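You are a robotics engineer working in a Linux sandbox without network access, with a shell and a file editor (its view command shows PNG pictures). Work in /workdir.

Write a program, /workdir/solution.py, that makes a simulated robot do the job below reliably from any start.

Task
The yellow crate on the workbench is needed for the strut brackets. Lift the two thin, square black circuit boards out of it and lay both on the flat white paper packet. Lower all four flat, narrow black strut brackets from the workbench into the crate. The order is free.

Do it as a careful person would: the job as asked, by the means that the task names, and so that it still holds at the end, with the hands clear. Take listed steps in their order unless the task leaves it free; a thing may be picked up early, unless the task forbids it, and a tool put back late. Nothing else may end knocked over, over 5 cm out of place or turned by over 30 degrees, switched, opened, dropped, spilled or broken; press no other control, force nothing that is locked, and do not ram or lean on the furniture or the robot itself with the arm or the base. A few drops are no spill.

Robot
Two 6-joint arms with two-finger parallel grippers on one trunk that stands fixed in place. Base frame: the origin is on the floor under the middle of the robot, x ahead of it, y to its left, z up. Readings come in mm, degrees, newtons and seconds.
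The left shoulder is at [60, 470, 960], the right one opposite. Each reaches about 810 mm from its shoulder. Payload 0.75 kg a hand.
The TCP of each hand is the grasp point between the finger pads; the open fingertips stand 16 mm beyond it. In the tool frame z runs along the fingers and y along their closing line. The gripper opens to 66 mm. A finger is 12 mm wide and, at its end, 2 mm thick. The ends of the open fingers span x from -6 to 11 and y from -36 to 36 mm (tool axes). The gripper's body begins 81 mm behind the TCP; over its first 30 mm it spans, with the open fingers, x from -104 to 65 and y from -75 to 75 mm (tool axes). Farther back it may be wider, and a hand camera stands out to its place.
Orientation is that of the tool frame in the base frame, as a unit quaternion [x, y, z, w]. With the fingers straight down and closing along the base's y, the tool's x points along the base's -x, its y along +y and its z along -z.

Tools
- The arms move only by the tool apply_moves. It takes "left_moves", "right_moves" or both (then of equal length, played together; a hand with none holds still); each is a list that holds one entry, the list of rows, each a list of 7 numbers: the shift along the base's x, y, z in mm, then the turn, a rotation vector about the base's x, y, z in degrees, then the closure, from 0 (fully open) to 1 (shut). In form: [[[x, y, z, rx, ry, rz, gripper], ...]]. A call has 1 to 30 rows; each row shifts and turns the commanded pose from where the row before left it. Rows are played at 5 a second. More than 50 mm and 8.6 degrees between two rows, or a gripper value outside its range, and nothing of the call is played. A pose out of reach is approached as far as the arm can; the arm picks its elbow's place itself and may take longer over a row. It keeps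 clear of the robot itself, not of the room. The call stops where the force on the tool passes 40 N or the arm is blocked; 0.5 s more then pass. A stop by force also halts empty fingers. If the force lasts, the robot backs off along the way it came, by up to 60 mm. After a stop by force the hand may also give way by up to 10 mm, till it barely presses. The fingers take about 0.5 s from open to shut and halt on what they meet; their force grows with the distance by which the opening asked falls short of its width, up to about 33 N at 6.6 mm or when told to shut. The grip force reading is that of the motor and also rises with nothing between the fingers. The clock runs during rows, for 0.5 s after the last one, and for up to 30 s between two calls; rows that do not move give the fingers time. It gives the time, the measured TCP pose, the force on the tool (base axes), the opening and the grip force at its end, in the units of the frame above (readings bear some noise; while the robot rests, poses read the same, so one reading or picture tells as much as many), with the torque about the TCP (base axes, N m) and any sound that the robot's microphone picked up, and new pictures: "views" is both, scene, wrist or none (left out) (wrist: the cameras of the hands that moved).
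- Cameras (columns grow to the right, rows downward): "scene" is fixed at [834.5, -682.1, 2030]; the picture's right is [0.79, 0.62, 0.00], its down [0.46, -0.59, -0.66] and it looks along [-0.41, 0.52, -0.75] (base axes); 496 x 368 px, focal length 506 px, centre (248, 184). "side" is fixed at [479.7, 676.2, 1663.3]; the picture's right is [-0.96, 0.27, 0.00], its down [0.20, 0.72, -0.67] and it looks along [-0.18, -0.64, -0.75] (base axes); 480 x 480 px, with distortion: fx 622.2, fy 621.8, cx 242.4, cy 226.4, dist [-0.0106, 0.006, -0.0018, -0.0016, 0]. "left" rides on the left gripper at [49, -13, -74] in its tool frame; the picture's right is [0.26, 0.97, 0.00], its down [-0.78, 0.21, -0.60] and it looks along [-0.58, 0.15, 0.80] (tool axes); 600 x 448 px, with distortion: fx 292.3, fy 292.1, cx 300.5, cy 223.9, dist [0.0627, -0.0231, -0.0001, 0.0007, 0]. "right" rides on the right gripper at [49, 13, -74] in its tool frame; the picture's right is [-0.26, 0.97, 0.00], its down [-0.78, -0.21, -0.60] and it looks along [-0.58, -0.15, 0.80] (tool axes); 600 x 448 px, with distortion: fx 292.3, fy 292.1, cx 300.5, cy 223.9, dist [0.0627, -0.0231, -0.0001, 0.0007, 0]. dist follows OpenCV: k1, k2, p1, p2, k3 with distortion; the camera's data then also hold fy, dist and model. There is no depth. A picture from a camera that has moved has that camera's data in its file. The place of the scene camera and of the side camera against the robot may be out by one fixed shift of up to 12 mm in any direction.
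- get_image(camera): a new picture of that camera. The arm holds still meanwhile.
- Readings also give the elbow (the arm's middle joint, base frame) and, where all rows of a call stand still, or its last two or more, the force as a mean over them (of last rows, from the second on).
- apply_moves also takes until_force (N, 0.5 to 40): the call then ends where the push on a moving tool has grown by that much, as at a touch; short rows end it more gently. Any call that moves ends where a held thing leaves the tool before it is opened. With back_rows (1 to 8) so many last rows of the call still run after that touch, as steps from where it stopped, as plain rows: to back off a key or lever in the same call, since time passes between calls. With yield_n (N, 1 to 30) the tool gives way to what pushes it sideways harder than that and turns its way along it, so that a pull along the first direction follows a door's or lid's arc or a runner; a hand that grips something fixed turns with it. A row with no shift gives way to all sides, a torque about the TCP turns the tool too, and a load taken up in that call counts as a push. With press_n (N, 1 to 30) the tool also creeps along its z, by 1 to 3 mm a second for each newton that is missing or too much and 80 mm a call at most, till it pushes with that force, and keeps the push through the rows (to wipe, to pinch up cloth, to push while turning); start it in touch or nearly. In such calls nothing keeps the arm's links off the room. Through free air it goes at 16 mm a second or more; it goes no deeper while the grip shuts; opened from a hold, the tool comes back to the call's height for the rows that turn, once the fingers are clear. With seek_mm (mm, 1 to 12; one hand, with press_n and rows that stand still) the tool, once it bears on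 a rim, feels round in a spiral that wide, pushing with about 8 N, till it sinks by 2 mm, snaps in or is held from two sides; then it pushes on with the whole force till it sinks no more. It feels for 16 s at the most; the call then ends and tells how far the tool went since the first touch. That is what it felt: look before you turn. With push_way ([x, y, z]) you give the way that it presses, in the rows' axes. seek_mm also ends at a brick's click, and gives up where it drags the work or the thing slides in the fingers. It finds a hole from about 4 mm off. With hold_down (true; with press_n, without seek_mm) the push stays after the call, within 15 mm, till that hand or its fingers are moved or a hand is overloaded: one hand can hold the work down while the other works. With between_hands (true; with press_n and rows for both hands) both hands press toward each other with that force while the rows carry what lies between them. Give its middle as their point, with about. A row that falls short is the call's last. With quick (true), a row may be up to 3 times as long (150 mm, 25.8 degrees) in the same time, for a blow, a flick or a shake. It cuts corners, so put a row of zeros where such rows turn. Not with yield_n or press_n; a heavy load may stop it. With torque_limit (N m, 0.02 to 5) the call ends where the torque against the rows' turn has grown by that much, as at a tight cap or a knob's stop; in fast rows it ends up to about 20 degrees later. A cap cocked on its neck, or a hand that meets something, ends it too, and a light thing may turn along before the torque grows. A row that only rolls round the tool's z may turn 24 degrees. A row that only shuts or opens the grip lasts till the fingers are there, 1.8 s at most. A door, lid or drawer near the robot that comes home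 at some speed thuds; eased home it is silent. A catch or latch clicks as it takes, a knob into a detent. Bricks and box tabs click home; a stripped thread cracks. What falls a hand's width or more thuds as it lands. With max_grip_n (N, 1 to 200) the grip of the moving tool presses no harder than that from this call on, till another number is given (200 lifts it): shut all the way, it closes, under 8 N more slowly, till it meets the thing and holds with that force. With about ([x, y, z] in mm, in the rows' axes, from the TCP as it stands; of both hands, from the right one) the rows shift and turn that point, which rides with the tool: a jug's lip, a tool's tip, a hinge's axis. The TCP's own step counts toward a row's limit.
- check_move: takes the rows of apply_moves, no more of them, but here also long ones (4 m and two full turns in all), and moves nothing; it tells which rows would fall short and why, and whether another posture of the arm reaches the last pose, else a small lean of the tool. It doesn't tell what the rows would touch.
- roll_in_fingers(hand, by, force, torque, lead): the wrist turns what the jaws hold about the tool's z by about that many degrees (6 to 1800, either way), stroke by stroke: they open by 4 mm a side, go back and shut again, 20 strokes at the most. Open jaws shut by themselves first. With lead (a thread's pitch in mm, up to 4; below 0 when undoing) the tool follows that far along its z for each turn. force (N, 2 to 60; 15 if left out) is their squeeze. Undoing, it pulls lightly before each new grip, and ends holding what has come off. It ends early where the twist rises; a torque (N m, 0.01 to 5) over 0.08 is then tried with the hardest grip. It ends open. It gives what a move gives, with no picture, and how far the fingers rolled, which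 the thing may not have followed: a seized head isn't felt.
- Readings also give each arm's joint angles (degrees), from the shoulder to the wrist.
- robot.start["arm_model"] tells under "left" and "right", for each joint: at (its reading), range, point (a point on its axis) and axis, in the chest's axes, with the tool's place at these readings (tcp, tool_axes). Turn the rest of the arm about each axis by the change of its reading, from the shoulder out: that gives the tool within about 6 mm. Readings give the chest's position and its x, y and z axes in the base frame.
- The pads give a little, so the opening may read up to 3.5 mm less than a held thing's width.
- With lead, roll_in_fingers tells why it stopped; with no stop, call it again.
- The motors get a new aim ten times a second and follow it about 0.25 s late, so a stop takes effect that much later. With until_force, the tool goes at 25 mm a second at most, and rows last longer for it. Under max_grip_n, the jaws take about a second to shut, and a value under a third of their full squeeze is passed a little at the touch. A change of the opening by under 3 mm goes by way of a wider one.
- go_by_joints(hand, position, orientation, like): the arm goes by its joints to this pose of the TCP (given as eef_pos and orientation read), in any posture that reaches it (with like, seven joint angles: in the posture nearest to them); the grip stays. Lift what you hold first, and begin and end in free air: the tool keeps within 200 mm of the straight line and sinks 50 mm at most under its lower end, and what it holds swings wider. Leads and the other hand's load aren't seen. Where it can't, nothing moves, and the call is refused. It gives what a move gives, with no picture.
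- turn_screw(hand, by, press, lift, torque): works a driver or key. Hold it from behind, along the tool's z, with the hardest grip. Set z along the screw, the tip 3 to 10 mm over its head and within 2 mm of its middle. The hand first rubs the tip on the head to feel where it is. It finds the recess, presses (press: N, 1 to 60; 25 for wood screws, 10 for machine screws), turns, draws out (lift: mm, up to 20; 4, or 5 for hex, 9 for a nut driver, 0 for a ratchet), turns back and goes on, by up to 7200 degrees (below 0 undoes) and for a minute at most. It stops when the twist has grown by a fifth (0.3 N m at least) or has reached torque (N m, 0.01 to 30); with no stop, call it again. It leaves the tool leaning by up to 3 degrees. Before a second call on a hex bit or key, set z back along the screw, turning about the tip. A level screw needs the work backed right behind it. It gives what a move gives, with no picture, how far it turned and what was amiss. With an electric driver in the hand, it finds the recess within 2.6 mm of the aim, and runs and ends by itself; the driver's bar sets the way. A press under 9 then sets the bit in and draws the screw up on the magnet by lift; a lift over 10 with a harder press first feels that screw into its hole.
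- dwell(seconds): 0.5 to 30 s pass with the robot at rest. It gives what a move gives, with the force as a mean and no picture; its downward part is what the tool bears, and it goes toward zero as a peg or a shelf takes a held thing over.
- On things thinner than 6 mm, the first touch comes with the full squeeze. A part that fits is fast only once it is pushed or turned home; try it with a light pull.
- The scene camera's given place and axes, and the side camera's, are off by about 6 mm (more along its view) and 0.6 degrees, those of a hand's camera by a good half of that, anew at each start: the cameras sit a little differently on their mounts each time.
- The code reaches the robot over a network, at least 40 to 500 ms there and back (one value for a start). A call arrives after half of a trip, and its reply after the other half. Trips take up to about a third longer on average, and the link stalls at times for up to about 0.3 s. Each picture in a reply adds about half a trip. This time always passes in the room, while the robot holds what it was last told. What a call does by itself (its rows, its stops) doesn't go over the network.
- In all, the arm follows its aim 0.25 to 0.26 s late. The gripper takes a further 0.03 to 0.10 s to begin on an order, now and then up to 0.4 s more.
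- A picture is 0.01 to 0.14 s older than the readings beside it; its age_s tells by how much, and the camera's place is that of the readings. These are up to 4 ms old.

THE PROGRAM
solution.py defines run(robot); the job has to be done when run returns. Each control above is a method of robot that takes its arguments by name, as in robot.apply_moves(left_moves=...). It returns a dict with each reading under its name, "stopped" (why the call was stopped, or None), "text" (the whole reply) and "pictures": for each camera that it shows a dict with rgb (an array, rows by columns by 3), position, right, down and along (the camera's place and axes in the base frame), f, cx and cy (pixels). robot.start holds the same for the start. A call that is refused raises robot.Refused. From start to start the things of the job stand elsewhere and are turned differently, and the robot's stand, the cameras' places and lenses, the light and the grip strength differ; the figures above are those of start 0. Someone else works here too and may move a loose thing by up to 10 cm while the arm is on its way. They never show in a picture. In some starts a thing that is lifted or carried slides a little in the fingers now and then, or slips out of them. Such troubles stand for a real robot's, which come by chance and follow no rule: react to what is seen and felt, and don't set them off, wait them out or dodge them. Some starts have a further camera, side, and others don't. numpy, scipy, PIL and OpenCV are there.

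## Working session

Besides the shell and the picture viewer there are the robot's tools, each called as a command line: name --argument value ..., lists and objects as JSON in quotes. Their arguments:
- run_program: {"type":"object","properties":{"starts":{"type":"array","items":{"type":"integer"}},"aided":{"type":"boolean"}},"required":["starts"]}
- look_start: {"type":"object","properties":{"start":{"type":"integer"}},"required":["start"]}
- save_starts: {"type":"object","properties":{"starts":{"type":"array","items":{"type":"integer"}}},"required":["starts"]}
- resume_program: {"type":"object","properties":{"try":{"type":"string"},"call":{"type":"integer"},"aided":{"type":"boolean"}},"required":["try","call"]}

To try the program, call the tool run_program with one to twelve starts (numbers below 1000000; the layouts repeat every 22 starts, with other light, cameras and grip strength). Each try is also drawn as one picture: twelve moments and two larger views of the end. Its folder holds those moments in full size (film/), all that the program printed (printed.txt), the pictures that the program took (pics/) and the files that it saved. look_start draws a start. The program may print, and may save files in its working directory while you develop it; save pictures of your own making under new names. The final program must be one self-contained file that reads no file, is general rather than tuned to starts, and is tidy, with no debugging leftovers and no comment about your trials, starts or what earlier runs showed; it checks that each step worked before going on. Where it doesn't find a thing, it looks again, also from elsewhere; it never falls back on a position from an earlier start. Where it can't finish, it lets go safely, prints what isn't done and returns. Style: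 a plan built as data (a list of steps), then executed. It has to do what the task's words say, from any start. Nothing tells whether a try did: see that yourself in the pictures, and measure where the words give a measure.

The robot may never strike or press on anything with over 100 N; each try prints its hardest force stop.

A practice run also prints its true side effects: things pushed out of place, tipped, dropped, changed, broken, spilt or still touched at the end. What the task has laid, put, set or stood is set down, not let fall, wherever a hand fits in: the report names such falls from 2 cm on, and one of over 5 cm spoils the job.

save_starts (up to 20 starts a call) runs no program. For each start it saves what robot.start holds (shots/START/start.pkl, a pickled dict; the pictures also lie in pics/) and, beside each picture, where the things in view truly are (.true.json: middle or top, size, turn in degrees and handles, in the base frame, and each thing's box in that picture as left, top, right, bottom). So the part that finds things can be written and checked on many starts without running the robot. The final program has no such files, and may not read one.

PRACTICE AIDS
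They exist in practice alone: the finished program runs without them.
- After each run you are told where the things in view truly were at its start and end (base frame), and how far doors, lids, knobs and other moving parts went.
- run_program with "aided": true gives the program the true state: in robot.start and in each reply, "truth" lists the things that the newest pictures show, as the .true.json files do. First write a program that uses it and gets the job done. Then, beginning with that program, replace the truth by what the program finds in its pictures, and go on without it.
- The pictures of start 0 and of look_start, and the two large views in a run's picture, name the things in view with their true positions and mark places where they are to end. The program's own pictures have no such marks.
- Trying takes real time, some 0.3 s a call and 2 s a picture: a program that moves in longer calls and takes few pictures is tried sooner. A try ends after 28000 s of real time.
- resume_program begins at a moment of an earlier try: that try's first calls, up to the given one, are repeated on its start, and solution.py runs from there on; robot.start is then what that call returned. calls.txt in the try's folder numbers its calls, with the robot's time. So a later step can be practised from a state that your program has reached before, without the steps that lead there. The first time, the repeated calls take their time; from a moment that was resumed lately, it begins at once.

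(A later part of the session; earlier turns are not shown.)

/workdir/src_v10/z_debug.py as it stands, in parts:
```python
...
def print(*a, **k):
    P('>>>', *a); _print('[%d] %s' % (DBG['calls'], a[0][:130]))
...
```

View /workdir/runs/047_start448/film.png

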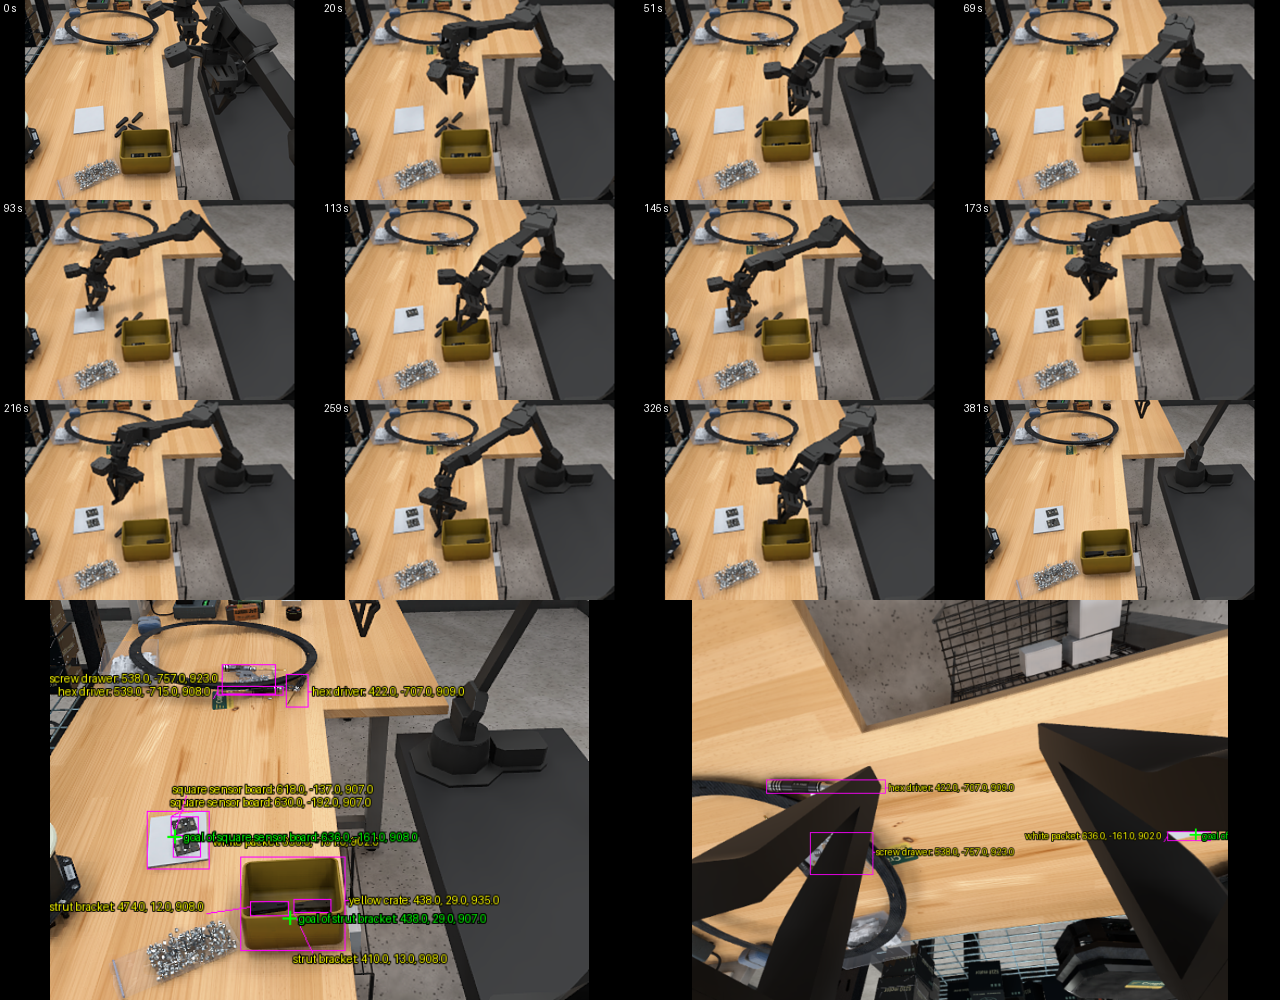

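View /workdir/runs/048_start90210/film.png

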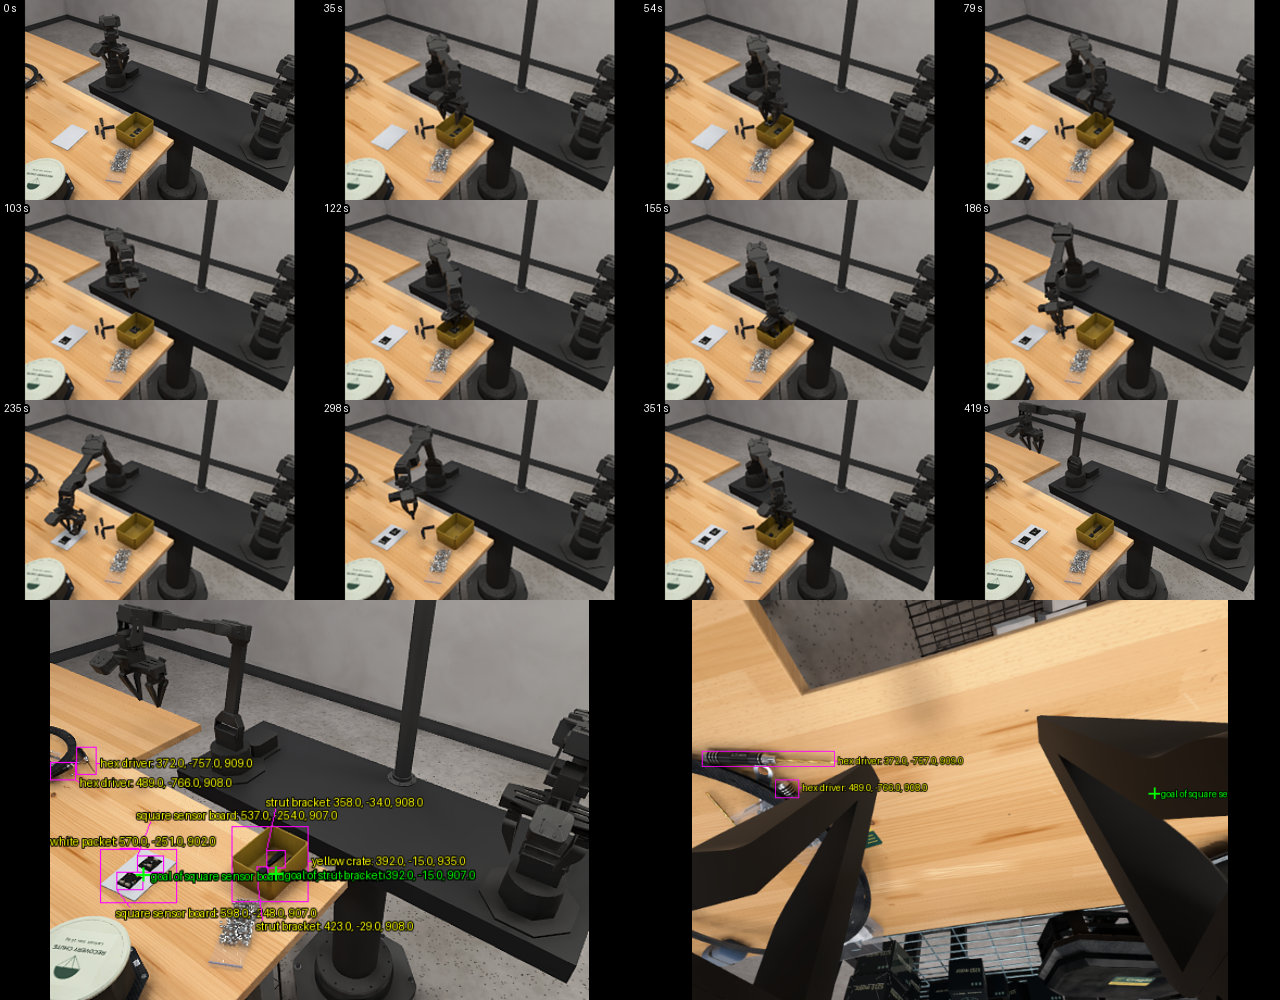

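run_program --starts '[13579,24680,31415,271828,161803,141421,57721,66260,602214,299792,98066,83145]'

```text
start 13579: the program ran to its end; ended at 321 s after 188 calls; force stops 0; side effects: none; picture: runs/049_start13579/film.png
truly, at the start (base frame, mm): square sensor board middle [364.0, -20.0, 907.0], turned -90.0 degrees; white packet middle [563.0, -225.0, 902.0], turned 9.0 degrees; square sensor board middle [415.0, -20.0, 908.0], turned -90.0 degrees; strut bracket middle [427.0, -153.0, 904.0], turned 141.0 degrees; yellow crate middle [389.0, -20.0, 936.0], turned -90.0 degrees; strut bracket middle [472.0, -140.0, 904.0], turned -126.0 degrees; strut bracket middle [470.0, -183.0, 904.0], turned -127.0 degrees; strut bracket middle [419.0, -206.0, 904.0], turned -124.0 degrees
truly, at the end (base frame, mm): square sensor board middle [556.0, -196.0, 907.0], turned -77.0 degrees; white packet middle [564.0, -226.0, 902.0], turned 9.0 degrees; square sensor board middle [572.0, -257.0, 907.0], turned -77.0 degrees; strut bracket middle [357.0, -3.0, 908.0], turned -178.0 degrees; yellow crate middle [388.0, -19.0, 935.0], turned -89.0 degrees; strut bracket middle [358.0, -36.0, 908.0], turned -178.0 degrees; strut bracket middle [421.0, -36.0, 908.0], turned -179.0 degrees; strut bracket middle [421.0, -2.0, 908.0], turned -180.0 degrees; hex driver middle [372.0, -757.0, 909.0], turned 73.0 degrees; hex driver middle [489.0, -765.0, 908.0], turned 4.0 degrees
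The job is done.

start 24680: the program ran to its end; ended at 335 s after 180 calls; force stops 0; side effects: none; picture: runs/049_start24680/film.png
truly, at the start (base frame, mm): square sensor board middle [364.0, -20.0, 907.0], turned -90.0 degrees; white packet middle [580.0, -139.0, 902.0], turned 163.0 degrees; square sensor board middle [415.0, -20.0, 908.0], turned -90.0 degrees; strut bracket middle [427.0, -153.0, 904.0], turned 141.0 degrees; yellow crate middle [389.0, -20.0, 936.0], turned -90.0 degrees; strut bracket middle [472.0, -140.0, 904.0], turned -126.0 degrees; strut bracket middle [470.0, -183.0, 904.0], turned -127.0 degrees; strut bracket middle [419.0, -206.0, 904.0], turned -124.0 degrees; nut bag middle [548.0, 34.0, 909.0], turned -63.0 degrees
truly, at the end (base frame, mm): square sensor board middle [575.0, -112.0, 907.0], turned -40.0 degrees; white packet middle [576.0, -137.0, 902.0], turned 163.0 degrees; square sensor board middle [565.0, -166.0, 907.0], turned -28.0 degrees; strut bracket middle [359.0, -33.0, 908.0], turned -178.0 degrees; yellow crate middle [388.0, -16.0, 935.0], turned -89.0 degrees; strut bracket middle [354.0, -1.0, 908.0], turned -175.0 degrees; strut bracket middle [421.0, -32.0, 908.0], turned 177.0 degrees; strut bracket middle [420.0, 2.0, 908.0], turned -174.0 degrees; hex driver middle [372.0, -757.0, 909.0], turned 73.0 degrees; hex driver middle [489.0, -765.0, 908.0], turned 4.0 degrees
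The job is done.

start 31415: the program ran to its end; ended at 299 s after 185 calls; force stops 0; side effects: none; picture: runs/049_start31415/film.png
truly, at the start (base frame, mm): square sensor board middle [414.0, -70.0, 907.0], turned -90.0 degrees; white packet middle [639.0, -284.0, 902.0], turned 76.0 degrees; square sensor board middle [465.0, -70.0, 908.0], turned -90.0 degrees; strut bracket middle [477.0, -203.0, 904.0], turned 141.0 degrees; yellow crate middle [439.0, -70.0, 936.0], turned -90.0 degrees; strut bracket middle [522.0, -190.0, 904.0], turned -126.0 degrees; strut bracket middle [520.0, -234.0, 904.0], turned -127.0 degrees; strut bracket middle [469.0, -257.0, 904.0], turned -124.0 degrees
truly, at the end (base frame, mm): square sensor board middle [656.0, -294.0, 907.0], turned -93.0 degrees; white packet middle [639.0, -286.0, 902.0], turned 76.0 degrees; square sensor board middle [610.0, -279.0, 907.0], turned -98.0 degrees; strut bracket middle [408.0, -53.0, 908.0], turned -178.0 degrees; yellow crate middle [439.0, -69.0, 935.0], turned -89.0 degrees; strut bracket middle [409.0, -85.0, 908.0], turned -176.0 degrees; strut bracket middle [470.0, -52.0, 908.0], turned -175.0 degrees; strut bracket middle [472.0, -82.0, 908.0], turned 180.0 degrees
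The job is done.

start 271828: the program ran to its end; ended at 357 s after 203 calls; force stops 0; side effects: none; picture: runs/049_start271828/film.png
truly, at the start (base frame, mm): square sensor board middle [364.0, -20.0, 907.0], turned -90.0 degrees; white packet middle [580.0, -139.0, 902.0], turned 163.0 degrees; square sensor board middle [415.0, -20.0, 908.0], turned -90.0 degrees; strut bracket middle [427.0, -153.0, 904.0], turned 141.0 degrees; yellow crate middle [389.0, -20.0, 936.0], turned -90.0 degrees; strut bracket middle [472.0, -140.0, 904.0], turned -126.0 degrees; strut bracket middle [470.0, -183.0, 904.0], turned -127.0 degrees; strut bracket middle [419.0, -206.0, 904.0], turned -124.0 degrees; nut bag middle [548.0, 34.0, 909.0], turned -63.0 degrees
truly, at the end (base frame, mm): square sensor board middle [583.0, -113.0, 907.0], turned -42.0 degrees; white packet middle [578.0, -137.0, 902.0], turned 163.0 degrees; square sensor board middle [568.0, -166.0, 907.0], turned -28.0 degrees; strut bracket middle [421.0, -4.0, 908.0], turned -173.0 degrees; yellow crate middle [389.0, -20.0, 935.0], turned -89.0 degrees; strut bracket middle [359.0, -37.0, 908.0], turned -179.0 degrees; strut bracket middle [420.0, -35.0, 908.0], turned -178.0 degrees; strut bracket middle [356.0, -7.0, 908.0], turned -178.0 degrees; hex driver middle [372.0, -757.0, 909.0], turned 73.0 degrees; hex driver middle [489.0, -765.0, 908.0], turned 4.0 degrees
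lay board 2 on the packet: stopped in row 23 (right hand): the held thing left the tool; the commanded pose is now the measured one
The job is done.

start 161803: the program ran to its end; ended at 292 s after 175 calls; force stops 0; side effects: none; picture: runs/049_start161803/film.png
truly, at the start (base frame, mm): square sensor board middle [314.0, -70.0, 907.0], turned -90.0 degrees; white packet middle [523.0, -247.0, 902.0], turned 13.0 degrees; square sensor board middle [365.0, -70.0, 908.0], turned -90.0 degrees; strut bracket middle [377.0, -203.0, 904.0], turned 141.0 degrees; yellow crate middle [339.0, -70.0, 936.0], turned -90.0 degrees; strut bracket middle [422.0, -190.0, 904.0], turned -126.0 degrees; strut bracket middle [420.0, -233.0, 904.0], turned -127.0 degrees; strut bracket middle [369.0, -257.0, 904.0], turned -124.0 degrees
truly, at the end (base frame, mm): square sensor board middle [514.0, -221.0, 907.0], turned -73.0 degrees; white packet middle [523.0, -248.0, 902.0], turned 13.0 degrees; square sensor board middle [534.0, -276.0, 907.0], turned -74.0 degrees; strut bracket middle [303.0, -83.0, 908.0], turned 177.0 degrees; yellow crate middle [334.0, -67.0, 935.0], turned -92.0 degrees; strut bracket middle [363.0, -86.0, 908.0], turned 179.0 degrees; strut bracket middle [306.0, -51.0, 908.0], turned -180.0 degrees; strut bracket middle [367.0, -50.0, 908.0], turned -177.0 degrees; cap screw middle [388.0, -782.0, 902.0], turned 111.0 degrees; hex driver middle [439.0, -816.0, 908.0], turned 4.0 degrees
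The job is done.

start 141421: the program ran to its end; ended at 325 s after 188 calls; force stops 0; side effects: none; picture: runs/049_start141421/film.png
truly, at the start (base frame, mm): square sensor board middle [364.0, -20.0, 907.0], turned -90.0 degrees; white packet middle [563.0, -225.0, 902.0], turned 9.0 degrees; square sensor board middle [415.0, -20.0, 908.0], turned -90.0 degrees; strut bracket middle [427.0, -153.0, 904.0], turned 141.0 degrees; yellow crate middle [389.0, -20.0, 936.0], turned -90.0 degrees; strut bracket middle [472.0, -140.0, 904.0], turned -126.0 degrees; strut bracket middle [470.0, -184.0, 904.0], turned -127.0 degrees; strut bracket middle [419.0, -207.0, 904.0], turned -124.0 degrees
truly, at the end (base frame, mm): square sensor board middle [551.0, -196.0, 907.0], turned -77.0 degrees; white packet middle [563.0, -225.0, 902.0], turned 9.0 degrees; square sensor board middle [570.0, -258.0, 907.0], turned -77.0 degrees; strut bracket middle [357.0, -2.0, 908.0], turned -177.0 degrees; yellow crate middle [387.0, -18.0, 935.0], turned -90.0 degrees; strut bracket middle [358.0, -32.0, 908.0], turned -179.0 degrees; strut bracket middle [421.0, -34.0, 908.0], turned -176.0 degrees; strut bracket middle [421.0, -1.0, 908.0], turned -178.0 degrees; hex driver middle [372.0, -757.0, 909.0], turned 73.0 degrees; hex driver middle [489.0, -766.0, 908.0], turned 4.0 degrees
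The job is done.

start 57721: the program ran to its end; ended at 336 s after 196 calls; force stops 0; side effects: none; picture: runs/049_start57721/film.png
truly, at the start (base frame, mm): square sensor board middle [314.0, -70.0, 907.0], turned -90.0 degrees; white packet middle [523.0, -247.0, 902.0], turned 13.0 degrees; square sensor board middle [365.0, -70.0, 908.0], turned -90.0 degrees; strut bracket middle [377.0, -203.0, 904.0], turned 141.0 degrees; yellow crate middle [339.0, -70.0, 936.0], turned -90.0 degrees; strut bracket middle [422.0, -190.0, 904.0], turned -126.0 degrees; strut bracket middle [420.0, -233.0, 904.0], turned -127.0 degrees; strut bracket middle [369.0, -256.0, 904.0], turned -124.0 degrees; nut bag middle [498.0, -16.0, 909.0], turned -63.0 degrees
truly, at the end (base frame, mm): square sensor board middle [519.0, -217.0, 907.0], turned -161.0 degrees; white packet middle [525.0, -248.0, 902.0], turned 13.0 degrees; square sensor board middle [532.0, -277.0, 907.0], turned -73.0 degrees; strut bracket middle [306.0, -55.0, 908.0], turned -178.0 degrees; yellow crate middle [339.0, -69.0, 935.0], turned -89.0 degrees; strut bracket middle [309.0, -84.0, 908.0], turned -180.0 degrees; strut bracket middle [367.0, -54.0, 908.0], turned -177.0 degrees; strut bracket middle [371.0, -83.0, 908.0], turned -178.0 degrees; cap screw middle [388.0, -782.0, 902.0], turned 111.0 degrees; hex driver middle [439.0, -815.0, 908.0], turned 4.0 degrees
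lay board 2 on the packet: stopped in row 15 (right hand): the held thing left the tool; the commanded pose is now the measured one
The job is done.

start 66260: the program ran to its end; ended at 398 s after 224 calls; force stops 0; side effects: none; picture: runs/049_start66260/film.png
truly, at the start (base frame, mm): square sensor board middle [364.0, -20.0, 907.0], turned -90.0 degrees; white packet middle [580.0, -139.0, 902.0], turned 163.0 degrees; square sensor board middle [415.0, -20.0, 908.0], turned -90.0 degrees; strut bracket middle [427.0, -153.0, 904.0], turned 141.0 degrees; yellow crate middle [389.0, -20.0, 936.0], turned -90.0 degrees; strut bracket middle [472.0, -140.0, 904.0], turned -126.0 degrees; strut bracket middle [470.0, -184.0, 904.0], turned -127.0 degrees; strut bracket middle [419.0, -207.0, 904.0], turned -124.0 degrees; nut bag middle [548.0, 34.0, 909.0], turned -63.0 degrees
truly, at the end (base frame, mm): square sensor board middle [560.0, -167.0, 907.0], turned -97.0 degrees; white packet middle [581.0, -140.0, 902.0], turned 163.0 degrees; square sensor board middle [570.0, -114.0, 907.0], turned -172.0 degrees; strut bracket middle [421.0, -33.0, 908.0], turned -179.0 degrees; yellow crate middle [388.0, -19.0, 935.0], turned -86.0 degrees; strut bracket middle [360.0, -36.0, 908.0], turned -178.0 degrees; strut bracket middle [417.0, 0.0, 908.0], turned -174.0 degrees; strut bracket middle [357.0, -4.0, 908.0], turned -177.0 degrees; hex driver middle [372.0, -757.0, 909.0], turned 73.0 degrees; hex driver middle [489.0, -766.0, 908.0], turned 4.0 degrees
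lay board 1 on the packet: stopped in row 15 (right hand): the held thing left the tool; the commanded pose is now the measured one
lay board 2 on the packet: stopped in row 4 (right hand): the held thing left the tool; the commanded pose is now the measured one
The job is done.

start 602214: the program ran to its end; ended at 383 s after 211 calls; force stops 0; side effects: none; picture: runs/049_start602214/film.png
truly, at the start (base frame, mm): square sensor board middle [414.0, 30.0, 907.0], turned -90.0 degrees; white packet middle [635.0, -160.0, 902.0], turned -172.0 degrees; square sensor board middle [465.0, 30.0, 908.0], turned -90.0 degrees; strut bracket middle [477.0, -103.0, 904.0], turned 141.0 degrees; yellow crate middle [439.0, 30.0, 936.0], turned -90.0 degrees; strut bracket middle [522.0, -90.0, 904.0], turned -126.0 degrees; strut bracket middle [520.0, -133.0, 904.0], turned -127.0 degrees; strut bracket middle [469.0, -156.0, 904.0], turned -124.0 degrees
truly, at the end (base frame, mm): square sensor board middle [622.0, -194.0, 907.0], turned -77.0 degrees; white packet middle [635.0, -162.0, 902.0], turned -172.0 degrees; square sensor board middle [619.0, -137.0, 907.0], turned -67.0 degrees; strut bracket middle [415.0, 13.0, 917.0], turned 4.0 degrees; yellow crate middle [442.0, 28.0, 935.0], turned -87.0 degrees; strut bracket middle [471.0, 45.0, 908.0], turned -139.0 degrees; strut bracket middle [431.0, 14.0, 908.0], turned -177.0 degrees; strut bracket middle [413.0, 46.0, 908.0], turned -177.0 degrees; hex driver middle [422.0, -707.0, 909.0], turned 73.0 degrees; screw drawer middle [538.0, -757.0, 923.0], turned -76.0 degrees
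The job is done.

start 299792: the program ran to its end; ended at 319 s after 194 calls; force stops 0; side effects: none; picture: runs/049_start299792/film.png
truly, at the start (base frame, mm): square sensor board middle [364.0, -20.0, 907.0], turned -90.0 degrees; white packet middle [553.0, -129.0, 902.0], turned -179.0 degrees; square sensor board middle [415.0, -20.0, 908.0], turned -90.0 degrees; strut bracket middle [427.0, -153.0, 904.0], turned 141.0 degrees; yellow crate middle [389.0, -20.0, 936.0], turned -90.0 degrees; strut bracket middle [472.0, -140.0, 904.0], turned -126.0 degrees; strut bracket middle [470.0, -183.0, 904.0], turned -127.0 degrees; strut bracket middle [419.0, -206.0, 904.0], turned -124.0 degrees; nut bag middle [548.0, 34.0, 909.0], turned -63.0 degrees
truly, at the end (base frame, mm): square sensor board middle [544.0, -103.0, 907.0], turned -73.0 degrees; white packet middle [554.0, -131.0, 902.0], turned -179.0 degrees; square sensor board middle [553.0, -161.0, 907.0], turned -83.0 degrees; strut bracket middle [358.0, -3.0, 908.0], turned 180.0 degrees; yellow crate middle [388.0, -18.0, 935.0], turned -89.0 degrees; strut bracket middle [358.0, -36.0, 908.0], turned -179.0 degrees; strut bracket middle [421.0, 0.0, 908.0], turned -177.0 degrees; strut bracket middle [421.0, -33.0, 908.0], turned 180.0 degrees; hex driver middle [372.0, -757.0, 909.0], turned 73.0 degrees; hex driver middle [489.0, -765.0, 908.0], turned 4.0 degrees
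The job is done.

start 98066: the program ran to its end; ended at 280 s after 180 calls; force stops 0; side effects: none; picture: runs/049_start98066/film.png
truly, at the start (base frame, mm): square sensor board middle [414.0, -20.0, 907.0], turned -90.0 degrees; white packet middle [627.0, -188.0, 902.0], turned -148.0 degrees; square sensor board middle [465.0, -20.0, 908.0], turned -90.0 degrees; strut bracket middle [477.0, -153.0, 904.0], turned 141.0 degrees; yellow crate middle [439.0, -20.0, 936.0], turned -90.0 degrees; strut bracket middle [522.0, -140.0, 904.0], turned -126.0 degrees; strut bracket middle [520.0, -183.0, 904.0], turned -127.0 degrees; strut bracket middle [469.0, -206.0, 904.0], turned -124.0 degrees
truly, at the end (base frame, mm): square sensor board middle [598.0, -166.0, 907.0], turned -57.0 degrees; white packet middle [626.0, -184.0, 902.0], turned -148.0 degrees; square sensor board middle [633.0, -215.0, 907.0], turned -62.0 degrees; strut bracket middle [407.0, -5.0, 917.0], turned -175.0 degrees; yellow crate middle [437.0, -22.0, 935.0], turned -89.0 degrees; strut bracket middle [472.0, -8.0, 908.0], turned -161.0 degrees; strut bracket middle [422.0, -37.0, 908.0], turned 178.0 degrees; strut bracket middle [410.0, -3.0, 908.0], turned -178.0 degrees; hex driver middle [422.0, -757.0, 909.0], turned 73.0 degrees
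The job is done.

start 83145: the program ran to its end; ended at 295 s after 191 calls; force stops 0; side effects: none; picture: runs/049_start83145/film.png
truly, at the start (base frame, mm): square sensor board middle [364.0, -20.0, 907.0], turned -90.0 degrees; white packet middle [580.0, -156.0, 902.0], turned 108.0 degrees; square sensor board middle [415.0, -20.0, 908.0], turned -90.0 degrees; strut bracket middle [427.0, -153.0, 904.0], turned 141.0 degrees; yellow crate middle [389.0, -20.0, 936.0], turned -90.0 degrees; strut bracket middle [472.0, -140.0, 904.0], turned -126.0 degrees; strut bracket middle [470.0, -184.0, 904.0], turned -127.0 degrees; strut bracket middle [419.0, -207.0, 904.0], turned -124.0 degrees
truly, at the end (base frame, mm): square sensor board middle [596.0, -150.0, 907.0], turned -65.0 degrees; white packet middle [580.0, -156.0, 902.0], turned 108.0 degrees; square sensor board middle [548.0, -164.0, 907.0], turned -68.0 degrees; strut bracket middle [356.0, 3.0, 908.0], turned -175.0 degrees; yellow crate middle [387.0, -15.0, 935.0], turned -89.0 degrees; strut bracket middle [358.0, -31.0, 908.0], turned -178.0 degrees; strut bracket middle [418.0, -31.0, 908.0], turned -178.0 degrees; strut bracket middle [416.0, 2.0, 908.0], turned -179.0 degrees; hex driver middle [372.0, -757.0, 909.0], turned 73.0 degrees; hex driver middle [489.0, -766.0, 908.0], turned 4.0 degrees; cap screw middle [445.0, -813.0, 915.0], turned 55.0 degrees
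The job is done.
```

```bash
cd /workdir && cmp solution.py final_v3.py && echo "solution.py is the tested file" && python3 - <<'E'
import numpy as np
def R(a): a=np.radians(a); return np.array([[np.cos(a),-np.sin(a)],[np.sin(a),np.cos(a)]])
E={13579:((564,-226,9),[(556,-196,-77),(572,-257,-77)],(388,-19,-89),[(357,-3),(358,-36),(421,-36),(421,-2)]),
24680:((576,-137,163),[(575,-112,-40),(565,-166,-28)],(388,-16,-89),[(359,-33),(354,-1),(421,-32),(420,2)]),
31415:((639,-286,76),[(656,-294,-93),(610,-279,-98)],(439,-69,-89),[(408,-53),(409,-85),(470,-52),(472,-82)]),
271828:((578,-137,163),[(583,-113,-42),(568,-166,-28)],(389,-20,-89),[(421,-4),(359,-37),(420,-35),(356,-7)]),
161803:((523,-248,13),[(514,-221,-73),(534,-276,-74)],(334,-67,-92),[(303,-83),(363,-86),(306,-51),(367,-50)]),
141421:((563,-225,9),[(551,-196,-77),(570,-258,-77)],(387,-18,-90),[(357,-2),(358,-32),(421,-34),(421,-1)]),
57721:((525,-248,13),[(519,-217,-161),(532,-277,-73)],(339,-69,-89),[(306,-55),(309,-84),(367,-54),(371,-83)]),
66260:((581,-140,163),[(560,-167,-97),(570,-114,-172)],(388,-19,-86),[(421,-33),(360,-36),(417,0),(357,-4)]),
602214:((635,-162,-172),[(622,-194,-77),(619,-137,-67)],(442,28,-87),[(415,13),(471,45),(431,14),(413,46)]),
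299792:((554,-131,-179),[(544,-103,-73),(553,-161,-83)],(388,-18,-89),[(358,-3),(358,-36),(421,0),(421,-33)]),
98066:((626,-184,-148),[(598,-166,-57),(633,-215,-62)],(437,-22,-89),[(407,-5),(472,-8),(422,-37),(410,-3)]),
83145:((580,-156,108),[(596,-150,-65),(548,-164,-68)],(387,-15,-89),[(356,3),(358,-31),(418,-31),(416,2)])}
sq=20*np.array([[1,1],[1,-1],[-1,1],[-1,-1]])
for s,(p,bs,c,br) in E.items():
    m=min(([49.8,64.8]-np.abs((sq@R(b[2]).T+b[:2]-np.array(p[:2]))@R(p[2]))).min() for b in bs)
    k=([51.8,66.9]-np.abs((np.array(br)-c[:2])@R(c[2]))).min()
    print(s,'board corners inside packet by %.0f mm; bracket middles inside crate by %.0f mm'%(m,k))
E
grep -c "left the tool" runs/04[789]_*/printed.txt | grep -v ":0"
```

```text
solution.py is the tested file
13579 board corners inside packet by 12 mm; bracket middles inside crate by 34 mm
24680 board corners inside packet by 10 mm; bracket middles inside crate by 33 mm
31415 board corners inside packet by 13 mm; bracket middles inside crate by 34 mm
271828 board corners inside packet by 11 mm; bracket middles inside crate by 34 mm
161803 board corners inside packet by 14 mm; bracket middles inside crate by 34 mm
141421 board corners inside packet by 10 mm; bracket middles inside crate by 33 mm
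57721 board corners inside packet by 11 mm; bracket middles inside crate by 34 mm
66260 board corners inside packet by 5 mm; bracket middles inside crate by 35 mm
602214 board corners inside packet by 11 mm; bracket middles inside crate by 32 mm
299792 board corners inside packet by 12 mm; bracket middles inside crate by 34 mm
98066 board corners inside packet by 13 mm; bracket middles inside crate by 32 mm
83145 board corners inside packet by 11 mm; bracket middles inside crate by 33 mm
runs/048_start453/printed.txt:1
runs/048_start461/printed.txt:1
runs/048_start90210/printed.txt:2
runs/049_start271828/printed.txt:1
runs/049_start57721/printed.txt:1
runs/049_start66260/printed.txt:2
```

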